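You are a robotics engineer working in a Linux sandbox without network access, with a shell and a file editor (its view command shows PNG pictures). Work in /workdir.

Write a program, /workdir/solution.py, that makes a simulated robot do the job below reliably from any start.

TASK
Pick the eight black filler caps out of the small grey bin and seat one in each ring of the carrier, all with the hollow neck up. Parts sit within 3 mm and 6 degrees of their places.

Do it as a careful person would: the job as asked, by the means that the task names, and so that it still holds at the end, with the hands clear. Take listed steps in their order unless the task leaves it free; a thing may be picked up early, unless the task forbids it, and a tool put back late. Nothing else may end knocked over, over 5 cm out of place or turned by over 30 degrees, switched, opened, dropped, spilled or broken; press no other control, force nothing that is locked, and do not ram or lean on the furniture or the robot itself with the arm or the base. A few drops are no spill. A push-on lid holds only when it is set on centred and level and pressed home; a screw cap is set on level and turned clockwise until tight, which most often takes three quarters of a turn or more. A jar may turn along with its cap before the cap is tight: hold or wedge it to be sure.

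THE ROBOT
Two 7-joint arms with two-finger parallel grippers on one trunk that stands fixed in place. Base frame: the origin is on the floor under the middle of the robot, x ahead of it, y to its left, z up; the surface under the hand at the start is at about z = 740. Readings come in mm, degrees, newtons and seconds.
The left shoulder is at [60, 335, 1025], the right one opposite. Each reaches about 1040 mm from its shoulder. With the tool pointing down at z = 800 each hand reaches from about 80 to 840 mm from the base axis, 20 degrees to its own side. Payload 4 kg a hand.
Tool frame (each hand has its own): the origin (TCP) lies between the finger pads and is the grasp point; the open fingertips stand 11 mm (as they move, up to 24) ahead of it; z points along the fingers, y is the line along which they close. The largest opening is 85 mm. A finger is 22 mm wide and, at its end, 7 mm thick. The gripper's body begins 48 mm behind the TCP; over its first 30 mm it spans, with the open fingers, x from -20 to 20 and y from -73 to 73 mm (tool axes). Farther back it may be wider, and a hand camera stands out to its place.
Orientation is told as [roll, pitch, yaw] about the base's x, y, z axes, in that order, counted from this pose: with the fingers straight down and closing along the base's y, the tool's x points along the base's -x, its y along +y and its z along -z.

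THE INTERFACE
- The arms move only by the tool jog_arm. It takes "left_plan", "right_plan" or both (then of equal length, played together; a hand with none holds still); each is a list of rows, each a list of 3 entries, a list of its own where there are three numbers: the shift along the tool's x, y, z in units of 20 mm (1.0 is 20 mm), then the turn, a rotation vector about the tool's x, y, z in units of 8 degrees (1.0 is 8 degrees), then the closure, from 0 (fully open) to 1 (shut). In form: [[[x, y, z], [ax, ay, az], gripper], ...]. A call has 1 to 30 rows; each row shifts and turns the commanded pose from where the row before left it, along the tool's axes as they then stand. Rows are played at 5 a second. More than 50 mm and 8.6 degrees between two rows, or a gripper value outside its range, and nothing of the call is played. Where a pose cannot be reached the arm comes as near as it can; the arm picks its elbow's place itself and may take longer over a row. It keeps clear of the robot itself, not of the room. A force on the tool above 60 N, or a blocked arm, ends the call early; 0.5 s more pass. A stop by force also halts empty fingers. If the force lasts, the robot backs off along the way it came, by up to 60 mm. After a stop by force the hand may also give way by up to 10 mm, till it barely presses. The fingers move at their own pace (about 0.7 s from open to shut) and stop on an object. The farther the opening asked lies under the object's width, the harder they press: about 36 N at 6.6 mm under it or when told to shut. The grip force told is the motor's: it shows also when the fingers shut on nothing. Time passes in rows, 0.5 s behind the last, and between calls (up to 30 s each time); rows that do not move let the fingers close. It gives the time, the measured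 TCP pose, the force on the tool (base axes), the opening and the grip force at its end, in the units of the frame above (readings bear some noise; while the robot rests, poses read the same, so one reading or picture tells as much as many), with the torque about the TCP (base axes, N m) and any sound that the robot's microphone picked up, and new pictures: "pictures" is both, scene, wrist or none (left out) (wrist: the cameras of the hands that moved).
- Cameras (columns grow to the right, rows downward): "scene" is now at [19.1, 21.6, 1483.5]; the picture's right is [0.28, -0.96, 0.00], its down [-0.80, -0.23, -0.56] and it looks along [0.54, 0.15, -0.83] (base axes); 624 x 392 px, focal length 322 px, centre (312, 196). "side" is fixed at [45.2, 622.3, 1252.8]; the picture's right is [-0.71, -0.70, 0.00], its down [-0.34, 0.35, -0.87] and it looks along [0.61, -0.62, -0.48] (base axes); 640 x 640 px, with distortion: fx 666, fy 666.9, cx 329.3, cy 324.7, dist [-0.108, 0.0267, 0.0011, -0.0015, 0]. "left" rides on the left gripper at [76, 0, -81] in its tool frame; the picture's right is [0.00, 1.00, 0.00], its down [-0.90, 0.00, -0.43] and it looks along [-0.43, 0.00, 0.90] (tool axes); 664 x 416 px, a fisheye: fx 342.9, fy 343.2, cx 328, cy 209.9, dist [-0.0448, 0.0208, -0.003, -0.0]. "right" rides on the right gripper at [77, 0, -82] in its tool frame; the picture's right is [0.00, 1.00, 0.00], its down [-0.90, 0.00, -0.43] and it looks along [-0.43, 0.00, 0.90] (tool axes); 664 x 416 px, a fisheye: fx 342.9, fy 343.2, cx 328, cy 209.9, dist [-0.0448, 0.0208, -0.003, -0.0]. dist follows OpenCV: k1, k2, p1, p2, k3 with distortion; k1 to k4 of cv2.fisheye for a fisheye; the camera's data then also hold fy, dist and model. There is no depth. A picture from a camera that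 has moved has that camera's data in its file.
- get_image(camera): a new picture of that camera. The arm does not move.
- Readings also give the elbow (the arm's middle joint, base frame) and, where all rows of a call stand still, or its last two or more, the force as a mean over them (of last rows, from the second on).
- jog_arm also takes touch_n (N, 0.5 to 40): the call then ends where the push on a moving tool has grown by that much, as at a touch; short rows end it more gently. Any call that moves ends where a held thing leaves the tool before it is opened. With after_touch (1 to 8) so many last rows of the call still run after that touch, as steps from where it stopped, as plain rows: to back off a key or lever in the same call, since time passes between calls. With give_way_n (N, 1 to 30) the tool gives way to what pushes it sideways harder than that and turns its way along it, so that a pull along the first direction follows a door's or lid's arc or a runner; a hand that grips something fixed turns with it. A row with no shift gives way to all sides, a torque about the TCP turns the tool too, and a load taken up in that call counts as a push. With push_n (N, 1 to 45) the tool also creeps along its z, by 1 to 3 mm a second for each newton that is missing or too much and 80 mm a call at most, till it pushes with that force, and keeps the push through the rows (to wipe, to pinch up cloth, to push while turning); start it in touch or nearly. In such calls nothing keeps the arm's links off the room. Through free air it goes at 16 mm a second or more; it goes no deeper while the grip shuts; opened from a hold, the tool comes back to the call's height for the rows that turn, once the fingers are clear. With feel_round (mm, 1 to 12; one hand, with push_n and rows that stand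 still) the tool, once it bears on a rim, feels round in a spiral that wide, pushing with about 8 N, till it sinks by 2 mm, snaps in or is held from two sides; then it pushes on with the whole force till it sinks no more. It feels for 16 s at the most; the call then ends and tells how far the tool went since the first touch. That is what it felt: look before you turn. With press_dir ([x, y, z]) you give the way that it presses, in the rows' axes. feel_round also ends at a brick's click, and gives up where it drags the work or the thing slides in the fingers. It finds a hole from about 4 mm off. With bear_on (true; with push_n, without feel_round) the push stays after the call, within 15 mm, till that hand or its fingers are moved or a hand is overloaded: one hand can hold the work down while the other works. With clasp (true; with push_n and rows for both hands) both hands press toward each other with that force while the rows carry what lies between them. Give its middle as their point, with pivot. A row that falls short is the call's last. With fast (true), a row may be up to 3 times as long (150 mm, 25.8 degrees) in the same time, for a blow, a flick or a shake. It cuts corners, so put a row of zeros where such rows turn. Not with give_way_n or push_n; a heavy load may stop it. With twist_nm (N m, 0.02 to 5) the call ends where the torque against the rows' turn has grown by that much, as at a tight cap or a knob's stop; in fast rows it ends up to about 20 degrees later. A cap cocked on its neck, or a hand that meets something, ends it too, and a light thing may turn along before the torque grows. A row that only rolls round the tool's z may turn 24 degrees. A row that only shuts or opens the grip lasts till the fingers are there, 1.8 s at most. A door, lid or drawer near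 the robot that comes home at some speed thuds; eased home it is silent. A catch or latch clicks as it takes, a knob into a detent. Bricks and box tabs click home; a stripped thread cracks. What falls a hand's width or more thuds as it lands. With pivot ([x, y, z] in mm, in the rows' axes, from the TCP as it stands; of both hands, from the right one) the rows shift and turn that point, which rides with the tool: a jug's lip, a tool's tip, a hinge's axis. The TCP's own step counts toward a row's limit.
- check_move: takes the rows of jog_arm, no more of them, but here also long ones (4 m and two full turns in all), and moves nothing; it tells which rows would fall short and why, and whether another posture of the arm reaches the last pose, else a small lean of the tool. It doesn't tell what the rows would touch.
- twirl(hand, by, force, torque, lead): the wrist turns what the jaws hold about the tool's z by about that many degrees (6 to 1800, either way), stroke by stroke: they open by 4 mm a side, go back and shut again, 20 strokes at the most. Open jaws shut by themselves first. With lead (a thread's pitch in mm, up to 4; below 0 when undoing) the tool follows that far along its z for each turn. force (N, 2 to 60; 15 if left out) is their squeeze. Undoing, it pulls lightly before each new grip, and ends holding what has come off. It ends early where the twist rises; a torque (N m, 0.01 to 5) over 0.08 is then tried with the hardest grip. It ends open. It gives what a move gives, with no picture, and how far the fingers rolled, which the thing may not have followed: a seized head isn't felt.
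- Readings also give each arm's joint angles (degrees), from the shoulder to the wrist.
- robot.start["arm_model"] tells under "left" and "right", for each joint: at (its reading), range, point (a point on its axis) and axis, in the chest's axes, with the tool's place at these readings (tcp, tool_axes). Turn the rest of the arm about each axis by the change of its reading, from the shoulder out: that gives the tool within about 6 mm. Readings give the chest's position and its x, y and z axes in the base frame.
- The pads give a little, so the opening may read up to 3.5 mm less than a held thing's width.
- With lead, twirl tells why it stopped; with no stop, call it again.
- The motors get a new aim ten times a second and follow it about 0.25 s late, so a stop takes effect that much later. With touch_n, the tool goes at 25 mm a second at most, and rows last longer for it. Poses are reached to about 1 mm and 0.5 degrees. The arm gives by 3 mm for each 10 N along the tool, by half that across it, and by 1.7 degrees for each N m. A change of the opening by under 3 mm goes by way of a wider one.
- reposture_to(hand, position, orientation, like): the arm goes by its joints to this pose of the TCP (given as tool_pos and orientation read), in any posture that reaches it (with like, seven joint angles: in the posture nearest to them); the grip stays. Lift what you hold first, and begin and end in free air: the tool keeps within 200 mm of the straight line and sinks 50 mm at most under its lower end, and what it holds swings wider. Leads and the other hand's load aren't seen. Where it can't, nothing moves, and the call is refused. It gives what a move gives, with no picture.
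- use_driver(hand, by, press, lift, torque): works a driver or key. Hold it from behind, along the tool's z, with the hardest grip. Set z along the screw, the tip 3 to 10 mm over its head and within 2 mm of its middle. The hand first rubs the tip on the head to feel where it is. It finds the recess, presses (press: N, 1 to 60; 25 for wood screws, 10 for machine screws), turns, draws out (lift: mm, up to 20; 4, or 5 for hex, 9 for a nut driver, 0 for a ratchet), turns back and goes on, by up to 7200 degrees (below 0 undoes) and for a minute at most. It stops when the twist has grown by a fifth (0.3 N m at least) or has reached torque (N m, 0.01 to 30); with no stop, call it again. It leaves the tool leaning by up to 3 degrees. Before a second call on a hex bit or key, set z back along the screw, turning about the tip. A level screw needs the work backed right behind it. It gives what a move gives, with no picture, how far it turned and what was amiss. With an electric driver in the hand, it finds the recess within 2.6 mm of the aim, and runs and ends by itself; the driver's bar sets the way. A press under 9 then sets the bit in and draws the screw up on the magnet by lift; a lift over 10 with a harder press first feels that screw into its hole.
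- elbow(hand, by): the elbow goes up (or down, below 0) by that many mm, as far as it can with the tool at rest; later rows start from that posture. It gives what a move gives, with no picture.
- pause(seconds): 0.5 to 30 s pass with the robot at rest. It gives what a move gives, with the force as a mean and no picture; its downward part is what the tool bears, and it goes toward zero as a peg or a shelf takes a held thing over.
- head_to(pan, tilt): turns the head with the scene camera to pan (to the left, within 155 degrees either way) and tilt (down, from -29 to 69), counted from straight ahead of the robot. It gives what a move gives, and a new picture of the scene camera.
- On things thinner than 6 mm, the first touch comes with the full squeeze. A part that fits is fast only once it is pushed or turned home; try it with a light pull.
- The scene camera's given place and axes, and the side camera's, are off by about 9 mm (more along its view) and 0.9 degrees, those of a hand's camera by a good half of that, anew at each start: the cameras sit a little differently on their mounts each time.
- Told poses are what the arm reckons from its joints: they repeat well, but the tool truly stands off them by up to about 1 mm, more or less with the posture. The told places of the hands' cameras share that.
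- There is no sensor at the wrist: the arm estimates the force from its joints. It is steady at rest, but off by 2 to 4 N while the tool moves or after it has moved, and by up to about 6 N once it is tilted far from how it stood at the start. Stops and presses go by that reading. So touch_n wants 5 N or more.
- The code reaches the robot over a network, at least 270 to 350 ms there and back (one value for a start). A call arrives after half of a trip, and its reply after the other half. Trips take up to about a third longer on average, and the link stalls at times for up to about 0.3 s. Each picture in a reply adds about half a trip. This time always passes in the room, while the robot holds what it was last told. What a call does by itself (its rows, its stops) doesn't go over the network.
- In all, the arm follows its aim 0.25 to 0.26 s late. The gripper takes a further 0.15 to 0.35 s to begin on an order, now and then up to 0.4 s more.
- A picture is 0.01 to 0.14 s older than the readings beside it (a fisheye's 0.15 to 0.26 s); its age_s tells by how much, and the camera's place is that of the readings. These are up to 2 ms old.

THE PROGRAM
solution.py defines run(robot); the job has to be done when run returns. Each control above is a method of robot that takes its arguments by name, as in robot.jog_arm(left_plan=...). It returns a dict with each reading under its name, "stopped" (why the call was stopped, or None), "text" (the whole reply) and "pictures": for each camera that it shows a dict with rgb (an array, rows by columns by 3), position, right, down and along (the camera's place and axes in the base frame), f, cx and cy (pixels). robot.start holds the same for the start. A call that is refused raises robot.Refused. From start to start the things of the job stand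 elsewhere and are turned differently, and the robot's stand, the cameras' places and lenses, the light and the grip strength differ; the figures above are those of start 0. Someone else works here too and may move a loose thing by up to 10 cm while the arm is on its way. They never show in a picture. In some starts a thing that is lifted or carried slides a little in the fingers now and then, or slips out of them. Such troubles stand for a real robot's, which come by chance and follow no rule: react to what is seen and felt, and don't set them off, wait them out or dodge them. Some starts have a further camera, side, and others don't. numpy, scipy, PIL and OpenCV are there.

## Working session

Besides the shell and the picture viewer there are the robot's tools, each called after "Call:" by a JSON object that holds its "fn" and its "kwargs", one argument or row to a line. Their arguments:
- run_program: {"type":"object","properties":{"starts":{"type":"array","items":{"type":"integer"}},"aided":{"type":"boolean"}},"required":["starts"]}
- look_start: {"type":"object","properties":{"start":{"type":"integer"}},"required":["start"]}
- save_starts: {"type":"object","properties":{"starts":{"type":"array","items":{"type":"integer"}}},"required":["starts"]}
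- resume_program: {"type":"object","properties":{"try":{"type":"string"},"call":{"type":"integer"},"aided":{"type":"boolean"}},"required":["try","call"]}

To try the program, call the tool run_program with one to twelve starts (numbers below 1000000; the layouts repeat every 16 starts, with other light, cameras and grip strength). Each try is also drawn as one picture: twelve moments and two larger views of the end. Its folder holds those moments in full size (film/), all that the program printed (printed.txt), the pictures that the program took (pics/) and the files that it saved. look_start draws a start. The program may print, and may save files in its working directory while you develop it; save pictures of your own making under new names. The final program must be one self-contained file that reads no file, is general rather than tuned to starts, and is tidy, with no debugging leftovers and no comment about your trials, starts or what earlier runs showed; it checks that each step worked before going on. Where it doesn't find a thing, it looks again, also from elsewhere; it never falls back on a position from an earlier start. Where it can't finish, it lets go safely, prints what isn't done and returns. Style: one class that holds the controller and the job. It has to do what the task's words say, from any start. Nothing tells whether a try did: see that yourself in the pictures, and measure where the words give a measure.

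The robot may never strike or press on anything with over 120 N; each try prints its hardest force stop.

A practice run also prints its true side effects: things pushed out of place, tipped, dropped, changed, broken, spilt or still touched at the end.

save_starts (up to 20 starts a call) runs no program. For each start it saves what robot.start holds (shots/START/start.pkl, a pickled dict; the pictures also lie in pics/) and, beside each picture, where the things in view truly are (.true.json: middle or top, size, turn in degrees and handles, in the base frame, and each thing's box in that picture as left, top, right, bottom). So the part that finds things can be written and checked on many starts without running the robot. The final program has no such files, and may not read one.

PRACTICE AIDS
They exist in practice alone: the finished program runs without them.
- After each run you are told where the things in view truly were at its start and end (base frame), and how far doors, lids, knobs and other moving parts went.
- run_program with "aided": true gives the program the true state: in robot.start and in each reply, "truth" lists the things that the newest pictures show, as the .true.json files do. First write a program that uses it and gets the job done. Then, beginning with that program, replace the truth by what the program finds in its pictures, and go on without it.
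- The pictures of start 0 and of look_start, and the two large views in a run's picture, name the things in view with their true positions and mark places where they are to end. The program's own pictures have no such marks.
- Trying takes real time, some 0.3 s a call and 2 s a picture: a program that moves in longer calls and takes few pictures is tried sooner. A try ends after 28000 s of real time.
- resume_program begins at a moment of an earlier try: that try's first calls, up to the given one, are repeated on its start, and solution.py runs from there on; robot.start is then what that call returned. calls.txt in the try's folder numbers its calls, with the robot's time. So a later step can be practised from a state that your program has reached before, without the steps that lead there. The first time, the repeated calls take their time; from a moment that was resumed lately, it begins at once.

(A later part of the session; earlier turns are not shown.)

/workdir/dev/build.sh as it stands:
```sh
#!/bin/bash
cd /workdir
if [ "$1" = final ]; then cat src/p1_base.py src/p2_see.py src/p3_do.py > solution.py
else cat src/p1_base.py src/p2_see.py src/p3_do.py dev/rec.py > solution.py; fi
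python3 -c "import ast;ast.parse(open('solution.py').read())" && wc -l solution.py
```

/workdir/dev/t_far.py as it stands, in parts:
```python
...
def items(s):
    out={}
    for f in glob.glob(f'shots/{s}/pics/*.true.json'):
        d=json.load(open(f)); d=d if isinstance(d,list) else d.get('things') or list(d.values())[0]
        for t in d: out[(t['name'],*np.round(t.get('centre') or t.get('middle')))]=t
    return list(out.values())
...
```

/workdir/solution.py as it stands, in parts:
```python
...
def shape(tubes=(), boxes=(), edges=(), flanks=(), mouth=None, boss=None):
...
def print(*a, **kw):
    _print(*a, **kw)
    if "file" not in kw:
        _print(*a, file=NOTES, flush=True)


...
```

```bash
cd /workdir; for s in 201 202 207 210; do echo == $s; grep "EDGE\|Looking\|gone\|REFUSED\|heard" runs/034_start$s/notes.txt | cut -c1-130; done; mkdir -p src_016; cp src/*.py src_016/; dev/build.sh final; awk 'length>100' solution.py
```

```text
== 201
[78s #25] EDGE set at [226.5 257.1 763.2] lean 113.0 short 5.0 truth [([225.0, 255.0, 763.0], 67)]
[154s #51] EDGE fetched
[170s #58] EDGE set at [ 229.8 -121.3  763.3] lean 113.0 short 3.9 truth [([231.0, -120.0, 763.0], 67)]
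[239s #82] EDGE fetched
[254s #89] EDGE set at [225.6 -42.4 763.6] lean 113.0 short 3.2 truth [([226.0, -43.0, 763.0], 67)]
[324s #114] EDGE fetched
   #115 REFUSED reposture_to it found no way there; nothing moved
[347s #123] EDGE set at [231.5 161.4 763.7] lean 113.0 short 3.0 truth [([233.0, 162.0, 763.0], 67)]
[422s #147] EDGE fetched
== 202
[44s #11]   look_at gone
[84s #28] EDGE set at [221.5 147.8 757.7] lean 180.0 short 2.7 truth [([221.0, 147.0, 757.0], 0)]
[150s #53] EDGE fetched
[165s #60] EDGE set at [226.3  11.3 757.7] lean 180.0 short 3.5 truth [([227.0, 13.0, 757.0], 0)]
[231s #84] EDGE fetched
[251s #91] EDGE set at [220.6 -80.7 757.7] lean 180.0 short 3.4 truth [([221.0, -80.0, 757.0], 0)]
[316s #116] EDGE fetched
[332s #123] EDGE set at [219.7 -46.4 758. ] lean 180.0 short 2.3 truth [([220.0, -46.0, 757.0], 0)]
[404s #148] EDGE fetched
== 207
[84s #24] EDGE set at [ 230.5 -103.   763.8] lean 113.0 short 5.8 truth [([231.0, -103.0, 764.0], 71)]
[286s #75] EDGE fetched
[309s #82] EDGE set at [219.2 113.5 763.2] lean 113.0 short 2.7 truth [([221.0, 116.0, 763.0], 67)]
[376s #107] EDGE fetched
[390s #114] EDGE set at [224.   84.6 763.9] lean 113.0 short 3.5 truth [([225.0, 83.0, 763.0], 67)]
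[455s #138] EDGE fetched
[469s #145] EDGE set at [220.5  24.  763.8] lean 113.0 short 2.8 truth [([221.0, 23.0, 763.0], 67)]
[536s #169] EDGE fetched
== 210
[85s #26] EDGE set at [224.   44.9 761.5] lean 113.0 short 5.5 truth [([228.0, 47.0, 764.0], 71)]
[156s #50] EDGE fetched
[175s #57] EDGE set at [ 212.4 -244.5  762.1] lean 113.0 short 3.9 truth [([215.0, -250.0, 763.0], 67)]
[335s #104] EDGE fetched
[356s #111] EDGE set at [220.4 118.1 762.9] lean 113.0 short 4.7 truth [([219.0, 118.0, 764.0], 71)]
[424s #136] EDGE fetched
[450s #143] EDGE set at [231.  239.4 762.8] lean 113.0 short 2.8 truth [([232.0, 243.0, 763.0], 67)]
[526s #169] EDGE fetched
1570 solution.py
```

Call:
{"fn": "run_program", "kwargs": {
  "starts": [1012,1013,1014,1015,1016,1017,1018,1019,1020,1021,1022,1023]
}}

```text
start 1012: the program ran to its end; ended at 571 s after 249 calls; force stops 0; side effects: none; picture: runs/035_start1012/film.png
truly, at the start (base frame, mm): ring carrier middle [585.0, 224.0, 772.0], turned 163.0 degrees; black filler cap middle [588.0, -22.0, 762.0], turned -70.0 degrees; black filler cap middle [565.0, -309.0, 757.0], turned 102.0 degrees; black filler cap middle [584.0, -200.0, 762.0], turned 160.0 degrees; black filler cap middle [671.0, -59.0, 762.0], turned 70.0 degrees; black filler cap middle [679.0, -157.0, 762.0], turned -140.0 degrees; black filler cap middle [760.0, -21.0, 762.0], turned -20.0 degrees; black filler cap middle [756.0, -108.0, 762.0], turned 115.0 degrees; black filler cap middle [780.0, -299.0, 757.0], turned -89.0 degrees; small parts bin middle [672.0, -110.0, 770.0], turned -90.0 degrees
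truly, at the end (base frame, mm): ring carrier middle [585.0, 224.0, 772.0], turned 163.0 degrees; black filler cap middle [642.0, 273.0, 803.0], turned -64.0 degrees; black filler cap middle [681.0, 127.0, 803.0], turned -164.0 degrees; black filler cap middle [489.0, 321.0, 803.0], turned -61.0 degrees; black filler cap middle [719.0, 249.0, 803.0], turned 119.0 degrees; black filler cap middle [565.0, 297.0, 803.0], turned -61.0 degrees; black filler cap middle [451.0, 198.0, 803.0], turned -6.0 degrees; black filler cap middle [528.0, 175.0, 803.0], turned 146.0 degrees; black filler cap middle [603.0, 151.0, 803.0], turned 57.0 degrees
Done: all caps were seen to sit in their rings.

start 1013: the program ran to its end; ended at 499 s after 235 calls; force stops 0; side effects: none; picture: runs/035_start1013/film.png
truly, at the start (base frame, mm): ring carrier middle [604.0, 271.0, 772.0], turned 83.0 degrees; black filler cap middle [538.0, -72.0, 762.0], turned -70.0 degrees; black filler cap middle [394.0, -197.0, 757.0], turned 0.0 degrees; black filler cap middle [534.0, -250.0, 762.0], turned 160.0 degrees; black filler cap middle [621.0, -109.0, 762.0], turned 70.0 degrees; black filler cap middle [629.0, -207.0, 762.0], turned -140.0 degrees; black filler cap middle [854.0, -268.0, 757.0], turned -94.0 degrees; black filler cap middle [706.0, -158.0, 762.0], turned 115.0 degrees; black filler cap middle [598.0, -357.0, 757.0], turned -46.0 degrees; small parts bin middle [622.0, -160.0, 770.0], turned -90.0 degrees; leaflet middle [897.0, 61.0, 873.0], turned -90.0 degrees
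truly, at the end (base frame, mm): ring carrier middle [604.0, 271.0, 772.0], turned 83.0 degrees; black filler cap middle [672.0, 303.0, 803.0], turned -22.0 degrees; black filler cap middle [545.0, 319.0, 803.0], turned 99.0 degrees; black filler cap middle [653.0, 145.0, 803.0], turned -99.0 degrees; black filler cap middle [683.0, 383.0, 803.0], turned 82.0 degrees; black filler cap middle [663.0, 224.0, 803.0], turned -76.0 degrees; black filler cap middle [537.0, 239.0, 803.0], turned 165.0 degrees; black filler cap middle [526.0, 160.0, 803.0], turned -141.0 degrees; black filler cap middle [556.0, 398.0, 803.0], turned 87.0 degrees; small parts bin middle [622.0, -160.0, 770.0], turned -90.0 degrees
Done: all caps were seen to sit in their rings.

start 1014: the program ran to its end; ended at 547 s after 238 calls; force stops 0; side effects: none; picture: runs/035_start1014/film.png
truly, at the start (base frame, mm): ring carrier middle [593.0, 242.0, 772.0], turned 101.0 degrees; black filler cap middle [538.0, -72.0, 762.0], turned -70.0 degrees; black filler cap middle [504.0, -154.0, 762.0], turned -7.0 degrees; black filler cap middle [534.0, -250.0, 762.0], turned 160.0 degrees; black filler cap middle [621.0, -109.0, 762.0], turned 70.0 degrees; black filler cap middle [629.0, -207.0, 762.0], turned -140.0 degrees; black filler cap middle [737.0, -47.0, 762.0], turned 143.0 degrees; black filler cap middle [706.0, -158.0, 762.0], turned 115.0 degrees; black filler cap middle [708.0, -248.0, 762.0], turned 50.0 degrees; small parts bin middle [622.0, -160.0, 770.0], turned -90.0 degrees
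truly, at the end (base frame, mm): ring carrier middle [593.0, 242.0, 772.0], turned 101.0 degrees; black filler cap middle [648.0, 293.0, 803.0], turned -18.0 degrees; black filler cap middle [507.0, 348.0, 803.0], turned -51.0 degrees; black filler cap middle [679.0, 136.0, 803.0], turned -67.0 degrees; black filler cap middle [632.0, 372.0, 803.0], turned 73.0 degrees; black filler cap middle [663.0, 215.0, 803.0], turned -65.0 degrees; black filler cap middle [538.0, 190.0, 803.0], turned 116.0 degrees; black filler cap middle [553.0, 112.0, 803.0], turned 162.0 degrees; black filler cap middle [523.0, 269.0, 803.0], turned -139.0 degrees; small parts bin middle [622.0, -160.0, 770.0], turned -90.0 degrees
Done: all caps were seen to sit in their rings.

start 1015: the program ran to its end; ended at 585 s after 259 calls; force stops 0; side effects: none; picture: runs/035_start1015/film.png
truly, at the start (base frame, mm): ring carrier middle [585.0, 264.0, 772.0], turned -176.0 degrees; black filler cap middle [588.0, -22.0, 762.0], turned -70.0 degrees; black filler cap middle [488.0, -113.0, 757.0], turned 53.0 degrees; black filler cap middle [584.0, -200.0, 762.0], turned 160.0 degrees; black filler cap middle [671.0, -60.0, 762.0], turned 70.0 degrees; black filler cap middle [679.0, -158.0, 762.0], turned -140.0 degrees; black filler cap middle [910.0, -176.0, 757.0], turned 14.0 degrees; black filler cap middle [756.0, -108.0, 762.0], turned 115.0 degrees; black filler cap middle [758.0, -198.0, 762.0], turned 50.0 degrees; small parts bin middle [672.0, -110.0, 770.0], turned -90.0 degrees
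truly, at the end (base frame, mm): ring carrier middle [585.0, 264.0, 772.0], turned -176.0 degrees; black filler cap middle [630.0, 204.0, 803.0], turned -55.0 degrees; black filler cap middle [701.0, 338.0, 803.0], turned -87.0 degrees; black filler cap middle [710.0, 209.0, 803.0], turned -54.0 degrees; black filler cap middle [470.0, 193.0, 803.0], turned 63.0 degrees; black filler cap middle [461.0, 320.0, 803.0], turned -46.0 degrees; black filler cap middle [540.0, 326.0, 803.0], turned 77.0 degrees; black filler cap middle [549.0, 197.0, 803.0], turned 49.0 degrees; black filler cap middle [621.0, 332.0, 803.0], turned -116.0 degrees
Done: all caps were seen to sit in their rings.

start 1016: the program ran to its end; ended at 527 s after 241 calls; force stops 0; side effects: none; picture: runs/035_start1016/film.png
truly, at the start (base frame, mm): ring carrier middle [578.0, 264.0, 772.0], turned -17.0 degrees; black filler cap middle [588.0, -72.0, 762.0], turned -70.0 degrees; black filler cap middle [570.0, -165.0, 762.0], turned -164.0 degrees; black filler cap middle [584.0, -250.0, 762.0], turned 160.0 degrees; black filler cap middle [671.0, -109.0, 762.0], turned 70.0 degrees; black filler cap middle [679.0, -207.0, 762.0], turned -140.0 degrees; black filler cap middle [760.0, -71.0, 762.0], turned -20.0 degrees; black filler cap middle [756.0, -158.0, 762.0], turned 115.0 degrees; black filler cap middle [758.0, -248.0, 762.0], turned 50.0 degrees; small parts bin middle [672.0, -160.0, 770.0], turned -90.0 degrees
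truly, at the end (base frame, mm): ring carrier middle [578.0, 264.0, 772.0], turned -17.0 degrees; black filler cap middle [635.0, 315.0, 803.0], turned -17.0 degrees; black filler cap middle [675.0, 168.0, 803.0], turned 46.0 degrees; black filler cap middle [481.0, 360.0, 803.0], turned -49.0 degrees; black filler cap middle [712.0, 291.0, 803.0], turned 134.0 degrees; black filler cap middle [558.0, 337.0, 803.0], turned -63.0 degrees; black filler cap middle [522.0, 215.0, 803.0], turned 111.0 degrees; black filler cap middle [445.0, 239.0, 803.0], turned 126.0 degrees; black filler cap middle [598.0, 191.0, 803.0], turned -48.0 degrees; small parts bin middle [672.0, -160.0, 770.0], turned -90.0 degrees
Done: all caps were seen to sit in their rings.

start 1017: the program ran to its end; ended at 572 s after 263 calls; force stops 0; side effects: none; picture: runs/035_start1017/film.png
truly, at the start (base frame, mm): ring carrier middle [585.0, 92.0, 772.0], turned 12.0 degrees; black filler cap middle [538.0, -172.0, 762.0], turned -70.0 degrees; black filler cap middle [517.0, -450.0, 757.0], turned 85.0 degrees; black filler cap middle [534.0, -350.0, 762.0], turned 160.0 degrees; black filler cap middle [621.0, -209.0, 762.0], turned 70.0 degrees; black filler cap middle [629.0, -307.0, 762.0], turned -140.0 degrees; black filler cap middle [710.0, -171.0, 762.0], turned -20.0 degrees; black filler cap middle [706.0, -258.0, 762.0], turned 115.0 degrees; black filler cap middle [872.0, -345.0, 757.0], turned -80.0 degrees; small parts bin middle [622.0, -260.0, 770.0], turned -90.0 degrees
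truly, at the end (base frame, mm): ring carrier middle [585.0, 92.0, 772.0], turned 12.0 degrees; black filler cap middle [716.0, 55.0, 803.0], turned -93.0 degrees; black filler cap middle [689.0, 179.0, 803.0], turned 117.0 degrees; black filler cap middle [610.0, 163.0, 803.0], turned -95.0 degrees; black filler cap middle [482.0, 4.0, 803.0], turned 72.0 degrees; black filler cap middle [638.0, 38.0, 803.0], turned -78.0 degrees; black filler cap middle [532.0, 146.0, 803.0], turned -8.0 degrees; black filler cap middle [559.0, 21.0, 803.0], turned 117.0 degrees; black filler cap middle [454.0, 130.0, 803.0], turned 166.0 degrees; small parts bin middle [622.0, -260.0, 770.0], turned -90.0 degrees
Done: all caps were seen to sit in their rings.

start 1018: the program ran to its end; ended at 518 s after 241 calls; force stops 0; side effects: none; picture: runs/035_start1018/film.png
truly, at the start (base frame, mm): ring carrier middle [551.0, 261.0, 772.0], turned -28.0 degrees; black filler cap middle [538.0, -22.0, 762.0], turned -70.0 degrees; black filler cap middle [407.0, -36.0, 757.0], turned 163.0 degrees; black filler cap middle [534.0, -199.0, 762.0], turned 160.0 degrees; black filler cap middle [621.0, -59.0, 762.0], turned 70.0 degrees; black filler cap middle [629.0, -157.0, 762.0], turned -140.0 degrees; black filler cap middle [710.0, -21.0, 762.0], turned -20.0 degrees; black filler cap middle [706.0, -108.0, 762.0], turned 115.0 degrees; black filler cap middle [619.0, -295.0, 757.0], turned 94.0 degrees; small parts bin middle [622.0, -110.0, 770.0], turned -90.0 degrees
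truly, at the end (base frame, mm): ring carrier middle [551.0, 261.0, 772.0], turned -28.0 degrees; black filler cap middle [617.0, 297.0, 803.0], turned -25.0 degrees; black filler cap middle [556.0, 186.0, 803.0], turned -88.0 degrees; black filler cap middle [475.0, 374.0, 803.0], turned -177.0 degrees; black filler cap middle [687.0, 260.0, 803.0], turned 92.0 degrees; black filler cap middle [627.0, 148.0, 803.0], turned -104.0 degrees; black filler cap middle [414.0, 260.0, 803.0], turned -177.0 degrees; black filler cap middle [546.0, 335.0, 803.0], turned 107.0 degrees; black filler cap middle [486.0, 223.0, 803.0], turned 162.0 degrees; small parts bin middle [622.0, -110.0, 770.0], turned -90.0 degrees
Done: all caps were seen to sit in their rings.

start 1019: the program ran to its end; ended at 529 s after 245 calls; force stops 0; side effects: none; picture: runs/035_start1019/film.png
truly, at the start (base frame, mm): ring carrier middle [563.0, 235.0, 772.0], turned 64.0 degrees; black filler cap middle [538.0, -72.0, 762.0], turned -70.0 degrees; black filler cap middle [543.0, -164.0, 762.0], turned 25.0 degrees; black filler cap middle [534.0, -250.0, 762.0], turned 160.0 degrees; black filler cap middle [621.0, -109.0, 762.0], turned 70.0 degrees; black filler cap middle [629.0, -207.0, 762.0], turned -140.0 degrees; black filler cap middle [710.0, -71.0, 762.0], turned -20.0 degrees; black filler cap middle [706.0, -158.0, 762.0], turned 115.0 degrees; black filler cap middle [878.0, -227.0, 757.0], turned -69.0 degrees; small parts bin middle [622.0, -160.0, 770.0], turned -90.0 degrees
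truly, at the end (base frame, mm): ring carrier middle [563.0, 235.0, 772.0], turned 64.0 degrees; black filler cap middle [602.0, 171.0, 803.0], turned -108.0 degrees; black filler cap middle [673.0, 314.0, 803.0], turned 54.0 degrees; black filler cap middle [488.0, 226.0, 803.0], turned -78.0 degrees; black filler cap middle [568.0, 98.0, 803.0], turned 41.0 degrees; black filler cap middle [452.0, 154.0, 803.0], turned -78.0 degrees; black filler cap middle [556.0, 371.0, 803.0], turned 131.0 degrees; black filler cap middle [638.0, 243.0, 803.0], turned -124.0 degrees; black filler cap middle [523.0, 299.0, 803.0], turned 145.0 degrees; small parts bin middle [622.0, -160.0, 770.0], turned -90.0 degrees
Done: all caps were seen to sit in their rings.

start 1020: the program ran to its end; ended at 541 s after 249 calls; force stops 0; side effects: none; picture: runs/035_start1020/film.png
truly, at the start (base frame, mm): ring carrier middle [543.0, 95.0, 772.0], turned 14.0 degrees; black filler cap middle [538.0, -172.0, 762.0], turned -70.0 degrees; black filler cap middle [401.0, -220.0, 757.0], turned 109.0 degrees; black filler cap middle [534.0, -350.0, 762.0], turned 160.0 degrees; black filler cap middle [621.0, -209.0, 762.0], turned 70.0 degrees; black filler cap middle [629.0, -307.0, 762.0], turned -140.0 degrees; black filler cap middle [710.0, -171.0, 762.0], turned -20.0 degrees; black filler cap middle [706.0, -258.0, 762.0], turned 115.0 degrees; black filler cap middle [740.0, -440.0, 757.0], turned -84.0 degrees; small parts bin middle [622.0, -260.0, 770.0], turned -90.0 degrees; leaflet middle [894.0, -36.0, 873.0], turned -88.0 degrees
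truly, at the end (base frame, mm): ring carrier middle [543.0, 95.0, 772.0], turned 14.0 degrees; black filler cap middle [441.0, 5.0, 803.0], turned -63.0 degrees; black filler cap middle [489.0, 148.0, 803.0], turned 34.0 degrees; black filler cap middle [644.0, 185.0, 803.0], turned -77.0 degrees; black filler cap middle [519.0, 24.0, 803.0], turned 71.0 degrees; black filler cap middle [597.0, 43.0, 803.0], turned -125.0 degrees; black filler cap middle [411.0, 129.0, 803.0], turned -10.0 degrees; black filler cap middle [674.0, 62.0, 803.0], turned -62.0 degrees; black filler cap middle [567.0, 167.0, 803.0], turned 96.0 degrees; small parts bin middle [622.0, -260.0, 770.0], turned -90.0 degrees
Done: all caps were seen to sit in their rings.

start 1021: the program ran to its end; ended at 863 s after 382 calls; force stops 0; side effects: none; picture: runs/035_start1021/film.png
truly, at the start (base frame, mm): ring carrier middle [633.0, 373.0, 772.0], turned 105.0 degrees; black filler cap middle [588.0, -22.0, 762.0], turned -70.0 degrees; black filler cap middle [487.0, -82.0, 757.0], turned 22.0 degrees; black filler cap middle [584.0, -200.0, 762.0], turned 160.0 degrees; black filler cap middle [671.0, -60.0, 762.0], turned 70.0 degrees; black filler cap middle [678.0, -158.0, 762.0], turned -140.0 degrees; black filler cap middle [760.0, -21.0, 762.0], turned -20.0 degrees; black filler cap middle [756.0, -108.0, 762.0], turned 115.0 degrees; black filler cap middle [758.0, -198.0, 762.0], turned 50.0 degrees; small parts bin middle [672.0, -110.0, 770.0], turned -90.0 degrees
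truly, at the end (base frame, mm): ring carrier middle [633.0, 373.0, 772.0], turned 105.0 degrees; black filler cap middle [685.0, 428.0, 803.0], turned -17.0 degrees; black filler cap middle [724.0, 273.0, 803.0], turned 26.0 degrees; black filler cap middle [542.0, 473.0, 803.0], turned 7.0 degrees; black filler cap middle [665.0, 504.0, 803.0], turned 151.0 degrees; black filler cap middle [601.0, 240.0, 803.0], turned -16.0 degrees; black filler cap middle [581.0, 319.0, 803.0], turned 83.0 degrees; black filler cap middle [705.0, 351.0, 803.0], turned -174.0 degrees; black filler cap middle [561.0, 396.0, 803.0], turned 172.0 degrees
Looking again: a cap slipped out of the left hand.
Looking again: a cap slipped out of the right hand.
Looking again: a cap slipped out of the left hand.
Done: all caps were seen to sit in their rings.

start 1022: the program ran to its end; ended at 596 s after 272 calls; force stops 0; side effects: none; picture: runs/035_start1022/film.png
truly, at the start (base frame, mm): ring carrier middle [563.0, 159.0, 772.0], turned 126.0 degrees; black filler cap middle [538.0, -172.0, 762.0], turned -70.0 degrees; black filler cap middle [543.0, -264.0, 762.0], turned 25.0 degrees; black filler cap middle [534.0, -350.0, 762.0], turned 160.0 degrees; black filler cap middle [621.0, -209.0, 762.0], turned 70.0 degrees; black filler cap middle [629.0, -307.0, 762.0], turned -140.0 degrees; black filler cap middle [710.0, -171.0, 762.0], turned -20.0 degrees; black filler cap middle [706.0, -258.0, 762.0], turned 115.0 degrees; black filler cap middle [580.0, -448.0, 757.0], turned 178.0 degrees; small parts bin middle [622.0, -260.0, 770.0], turned -90.0 degrees
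truly, at the end (base frame, mm): ring carrier middle [563.0, 159.0, 772.0], turned 126.0 degrees; black filler cap middle [582.0, 25.0, 803.0], turned -61.0 degrees; black filler cap middle [488.0, 154.0, 803.0], turned 128.0 degrees; black filler cap middle [684.0, 100.0, 803.0], turned -77.0 degrees; black filler cap middle [544.0, 294.0, 803.0], turned 103.0 degrees; black filler cap middle [637.0, 165.0, 803.0], turned -68.0 degrees; black filler cap middle [535.0, 88.0, 803.0], turned -15.0 degrees; black filler cap middle [590.0, 229.0, 803.0], turned -107.0 degrees; black filler cap middle [441.0, 218.0, 803.0], turned 35.0 degrees; small parts bin middle [622.0, -260.0, 770.0], turned -90.0 degrees
Done: all caps were seen to sit in their rings.

start 1023: the program ran to its end; ended at 553 s after 249 calls; force stops 0; side effects: none; picture: runs/035_start1023/film.png
truly, at the start (base frame, mm): ring carrier middle [563.0, 249.0, 772.0], turned 91.0 degrees; black filler cap middle [538.0, -72.0, 762.0], turned -70.0 degrees; black filler cap middle [382.0, -106.0, 757.0], turned 118.0 degrees; black filler cap middle [534.0, -250.0, 762.0], turned 160.0 degrees; black filler cap middle [621.0, -109.0, 762.0], turned 70.0 degrees; black filler cap middle [629.0, -207.0, 762.0], turned -140.0 degrees; black filler cap middle [660.0, 25.0, 757.0], turned -66.0 degrees; black filler cap middle [706.0, -158.0, 762.0], turned 115.0 degrees; black filler cap middle [726.0, -259.0, 762.0], turned -119.0 degrees; small parts bin middle [622.0, -160.0, 770.0], turned -90.0 degrees
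truly, at the end (base frame, mm): ring carrier middle [563.0, 249.0, 772.0], turned 91.0 degrees; black filler cap middle [625.0, 370.0, 803.0], turned -11.0 degrees; black filler cap middle [497.0, 368.0, 803.0], turned 167.0 degrees; black filler cap middle [627.0, 210.0, 803.0], turned -57.0 degrees; black filler cap middle [629.0, 130.0, 803.0], turned -14.0 degrees; black filler cap middle [502.0, 128.0, 803.0], turned -61.0 degrees; black filler cap middle [501.0, 208.0, 803.0], turned 111.0 degrees; black filler cap middle [627.0, 290.0, 803.0], turned 135.0 degrees; black filler cap middle [499.0, 288.0, 803.0], turned 134.0 degrees; small parts bin middle [622.0, -160.0, 770.0], turned -90.0 degrees
Done: all caps were seen to sit in their rings.
```

```bash
cd /workdir; cat > /tmp/chk.py <<'EOF'
import numpy as np
D={1012:((585,224,163),[(642,273),(681,127),(489,321),(719,249),(565,297),(451,198),(528,175),(603,151)]),
1013:((604,271,83),[(672,303),(545,319),(653,145),(683,383),(663,224),(537,239),(526,160),(556,398)]),
1014:((593,242,101),[(648,293),(507,348),(679,136),(632,372),(663,215),(538,190),(553,112),(523,269)]),
1015:((585,264,-176),[(630,204),(701,338),(710,209),(470,193),(461,320),(540,326),(549,197),(621,332)]),
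1016:((578,264,-17),[(635,315),(675,168),(481,360),(712,291),(558,337),(522,215),(445,239),(598,191)]),
1017:((585,92,12),[(716,55),(689,179),(610,163),(482,4),(638,38),(532,146),(559,21),(454,130)]),
1018:((551,261,-28),[(617,297),(556,186),(475,374),(687,260),(627,148),(414,260),(546,335),(486,223)]),
1019:((563,235,64),[(602,171),(673,314),(488,226),(568,98),(452,154),(556,371),(638,243),(523,299)]),
1020:((543,95,14),[(441,5),(489,148),(644,185),(519,24),(597,43),(411,129),(674,62),(567,167)]),
1021:((633,373,105),[(685,428),(724,273),(542,473),(665,504),(601,240),(581,319),(705,351),(561,396)]),
1022:((563,159,126),[(582,25),(488,154),(684,100),(544,294),(637,165),(535,88),(590,229),(441,218)]),
1023:((563,249,91),[(625,370),(497,368),(627,210),(629,130),(502,128),(501,208),(627,290),(499,288)])}
R=np.array([(x,y) for y in(-64,64) for x in(-120,-40,40,120)],float)
for s,((x,y,a),C) in D.items():
    a=np.radians(a); W=R@np.array([[np.cos(a),np.sin(a)],[-np.sin(a),np.cos(a)]])+(x,y)
    d=np.linalg.norm(np.array(C)[:,None]-W,axis=2)
    print(s,'rings',len(set(d.argmin(1))),'max off %.1f'%d.min(1).max())
EOF
python3 /tmp/chk.py; python3 - <<'EOF'
import cv2,numpy as np,glob
ims=[]
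for s in range(1012,1024):
    f=sorted(glob.glob(f'/workdir/runs/035_start{s}/film/*'))
    if s==1012: print(f)
    g=[x for x in f if 'scene' in x] or f
    i=cv2.imread(g[-1]); h,w=i.shape[:2]
    c=i[int(h*.18):int(h*.68),int(w*.2):int(w*.72)]; c=cv2.resize(c,(520,314),interpolation=cv2.INTER_CUBIC)
    c=(255*(c/255.)**.7).astype(np.uint8); cv2.putText(c,str(s),(4,18),0,.6,(0,255,255),2); ims.append(c)
cv2.imwrite('/workdir/v/ends.png',np.vstack([np.hstack(ims[i:i+3]) for i in range(0,12,3)]))
EOF
cmp solution.py runs/035_start1012/solution.py && echo same
```

```text
1012 rings 8 max off 1.5
1013 rings 8 max off 1.4
1014 rings 8 max off 0.9
1015 rings 8 max off 1.9
1016 rings 8 max off 1.5
1017 rings 8 max off 1.2
1018 rings 8 max off 1.8
1019 rings 8 max off 2.1
1020 rings 8 max off 1.5
1021 rings 8 max off 2.0
1022 rings 8 max off 1.5
1023 rings 8 max off 1.3
['/workdir/runs/035_start1012/film/00_0s.png', '/workdir/runs/035_start1012/film/01_38s.png', '/workdir/runs/035_start1012/film/02_61s.png', '/workdir/runs/035_start1012/film/03_88s.png', '/workdir/runs/035_start1012/film/04_116s.png', '/workdir/runs/035_start1012/film/05_145s.png', '/workdir/runs/035_start1012/film/06_194s.png', '/workdir/runs/035_start1012/film/07_245s.png', '/workdir/runs/035_start1012/film/08_308s.png', '/workdir/runs/035_start1012/film/09_384s.png', '/workdir/runs/035_start1012/film/10_483s.png', '/workdir/runs/035_start1012/film/11_571s.png']
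same
```

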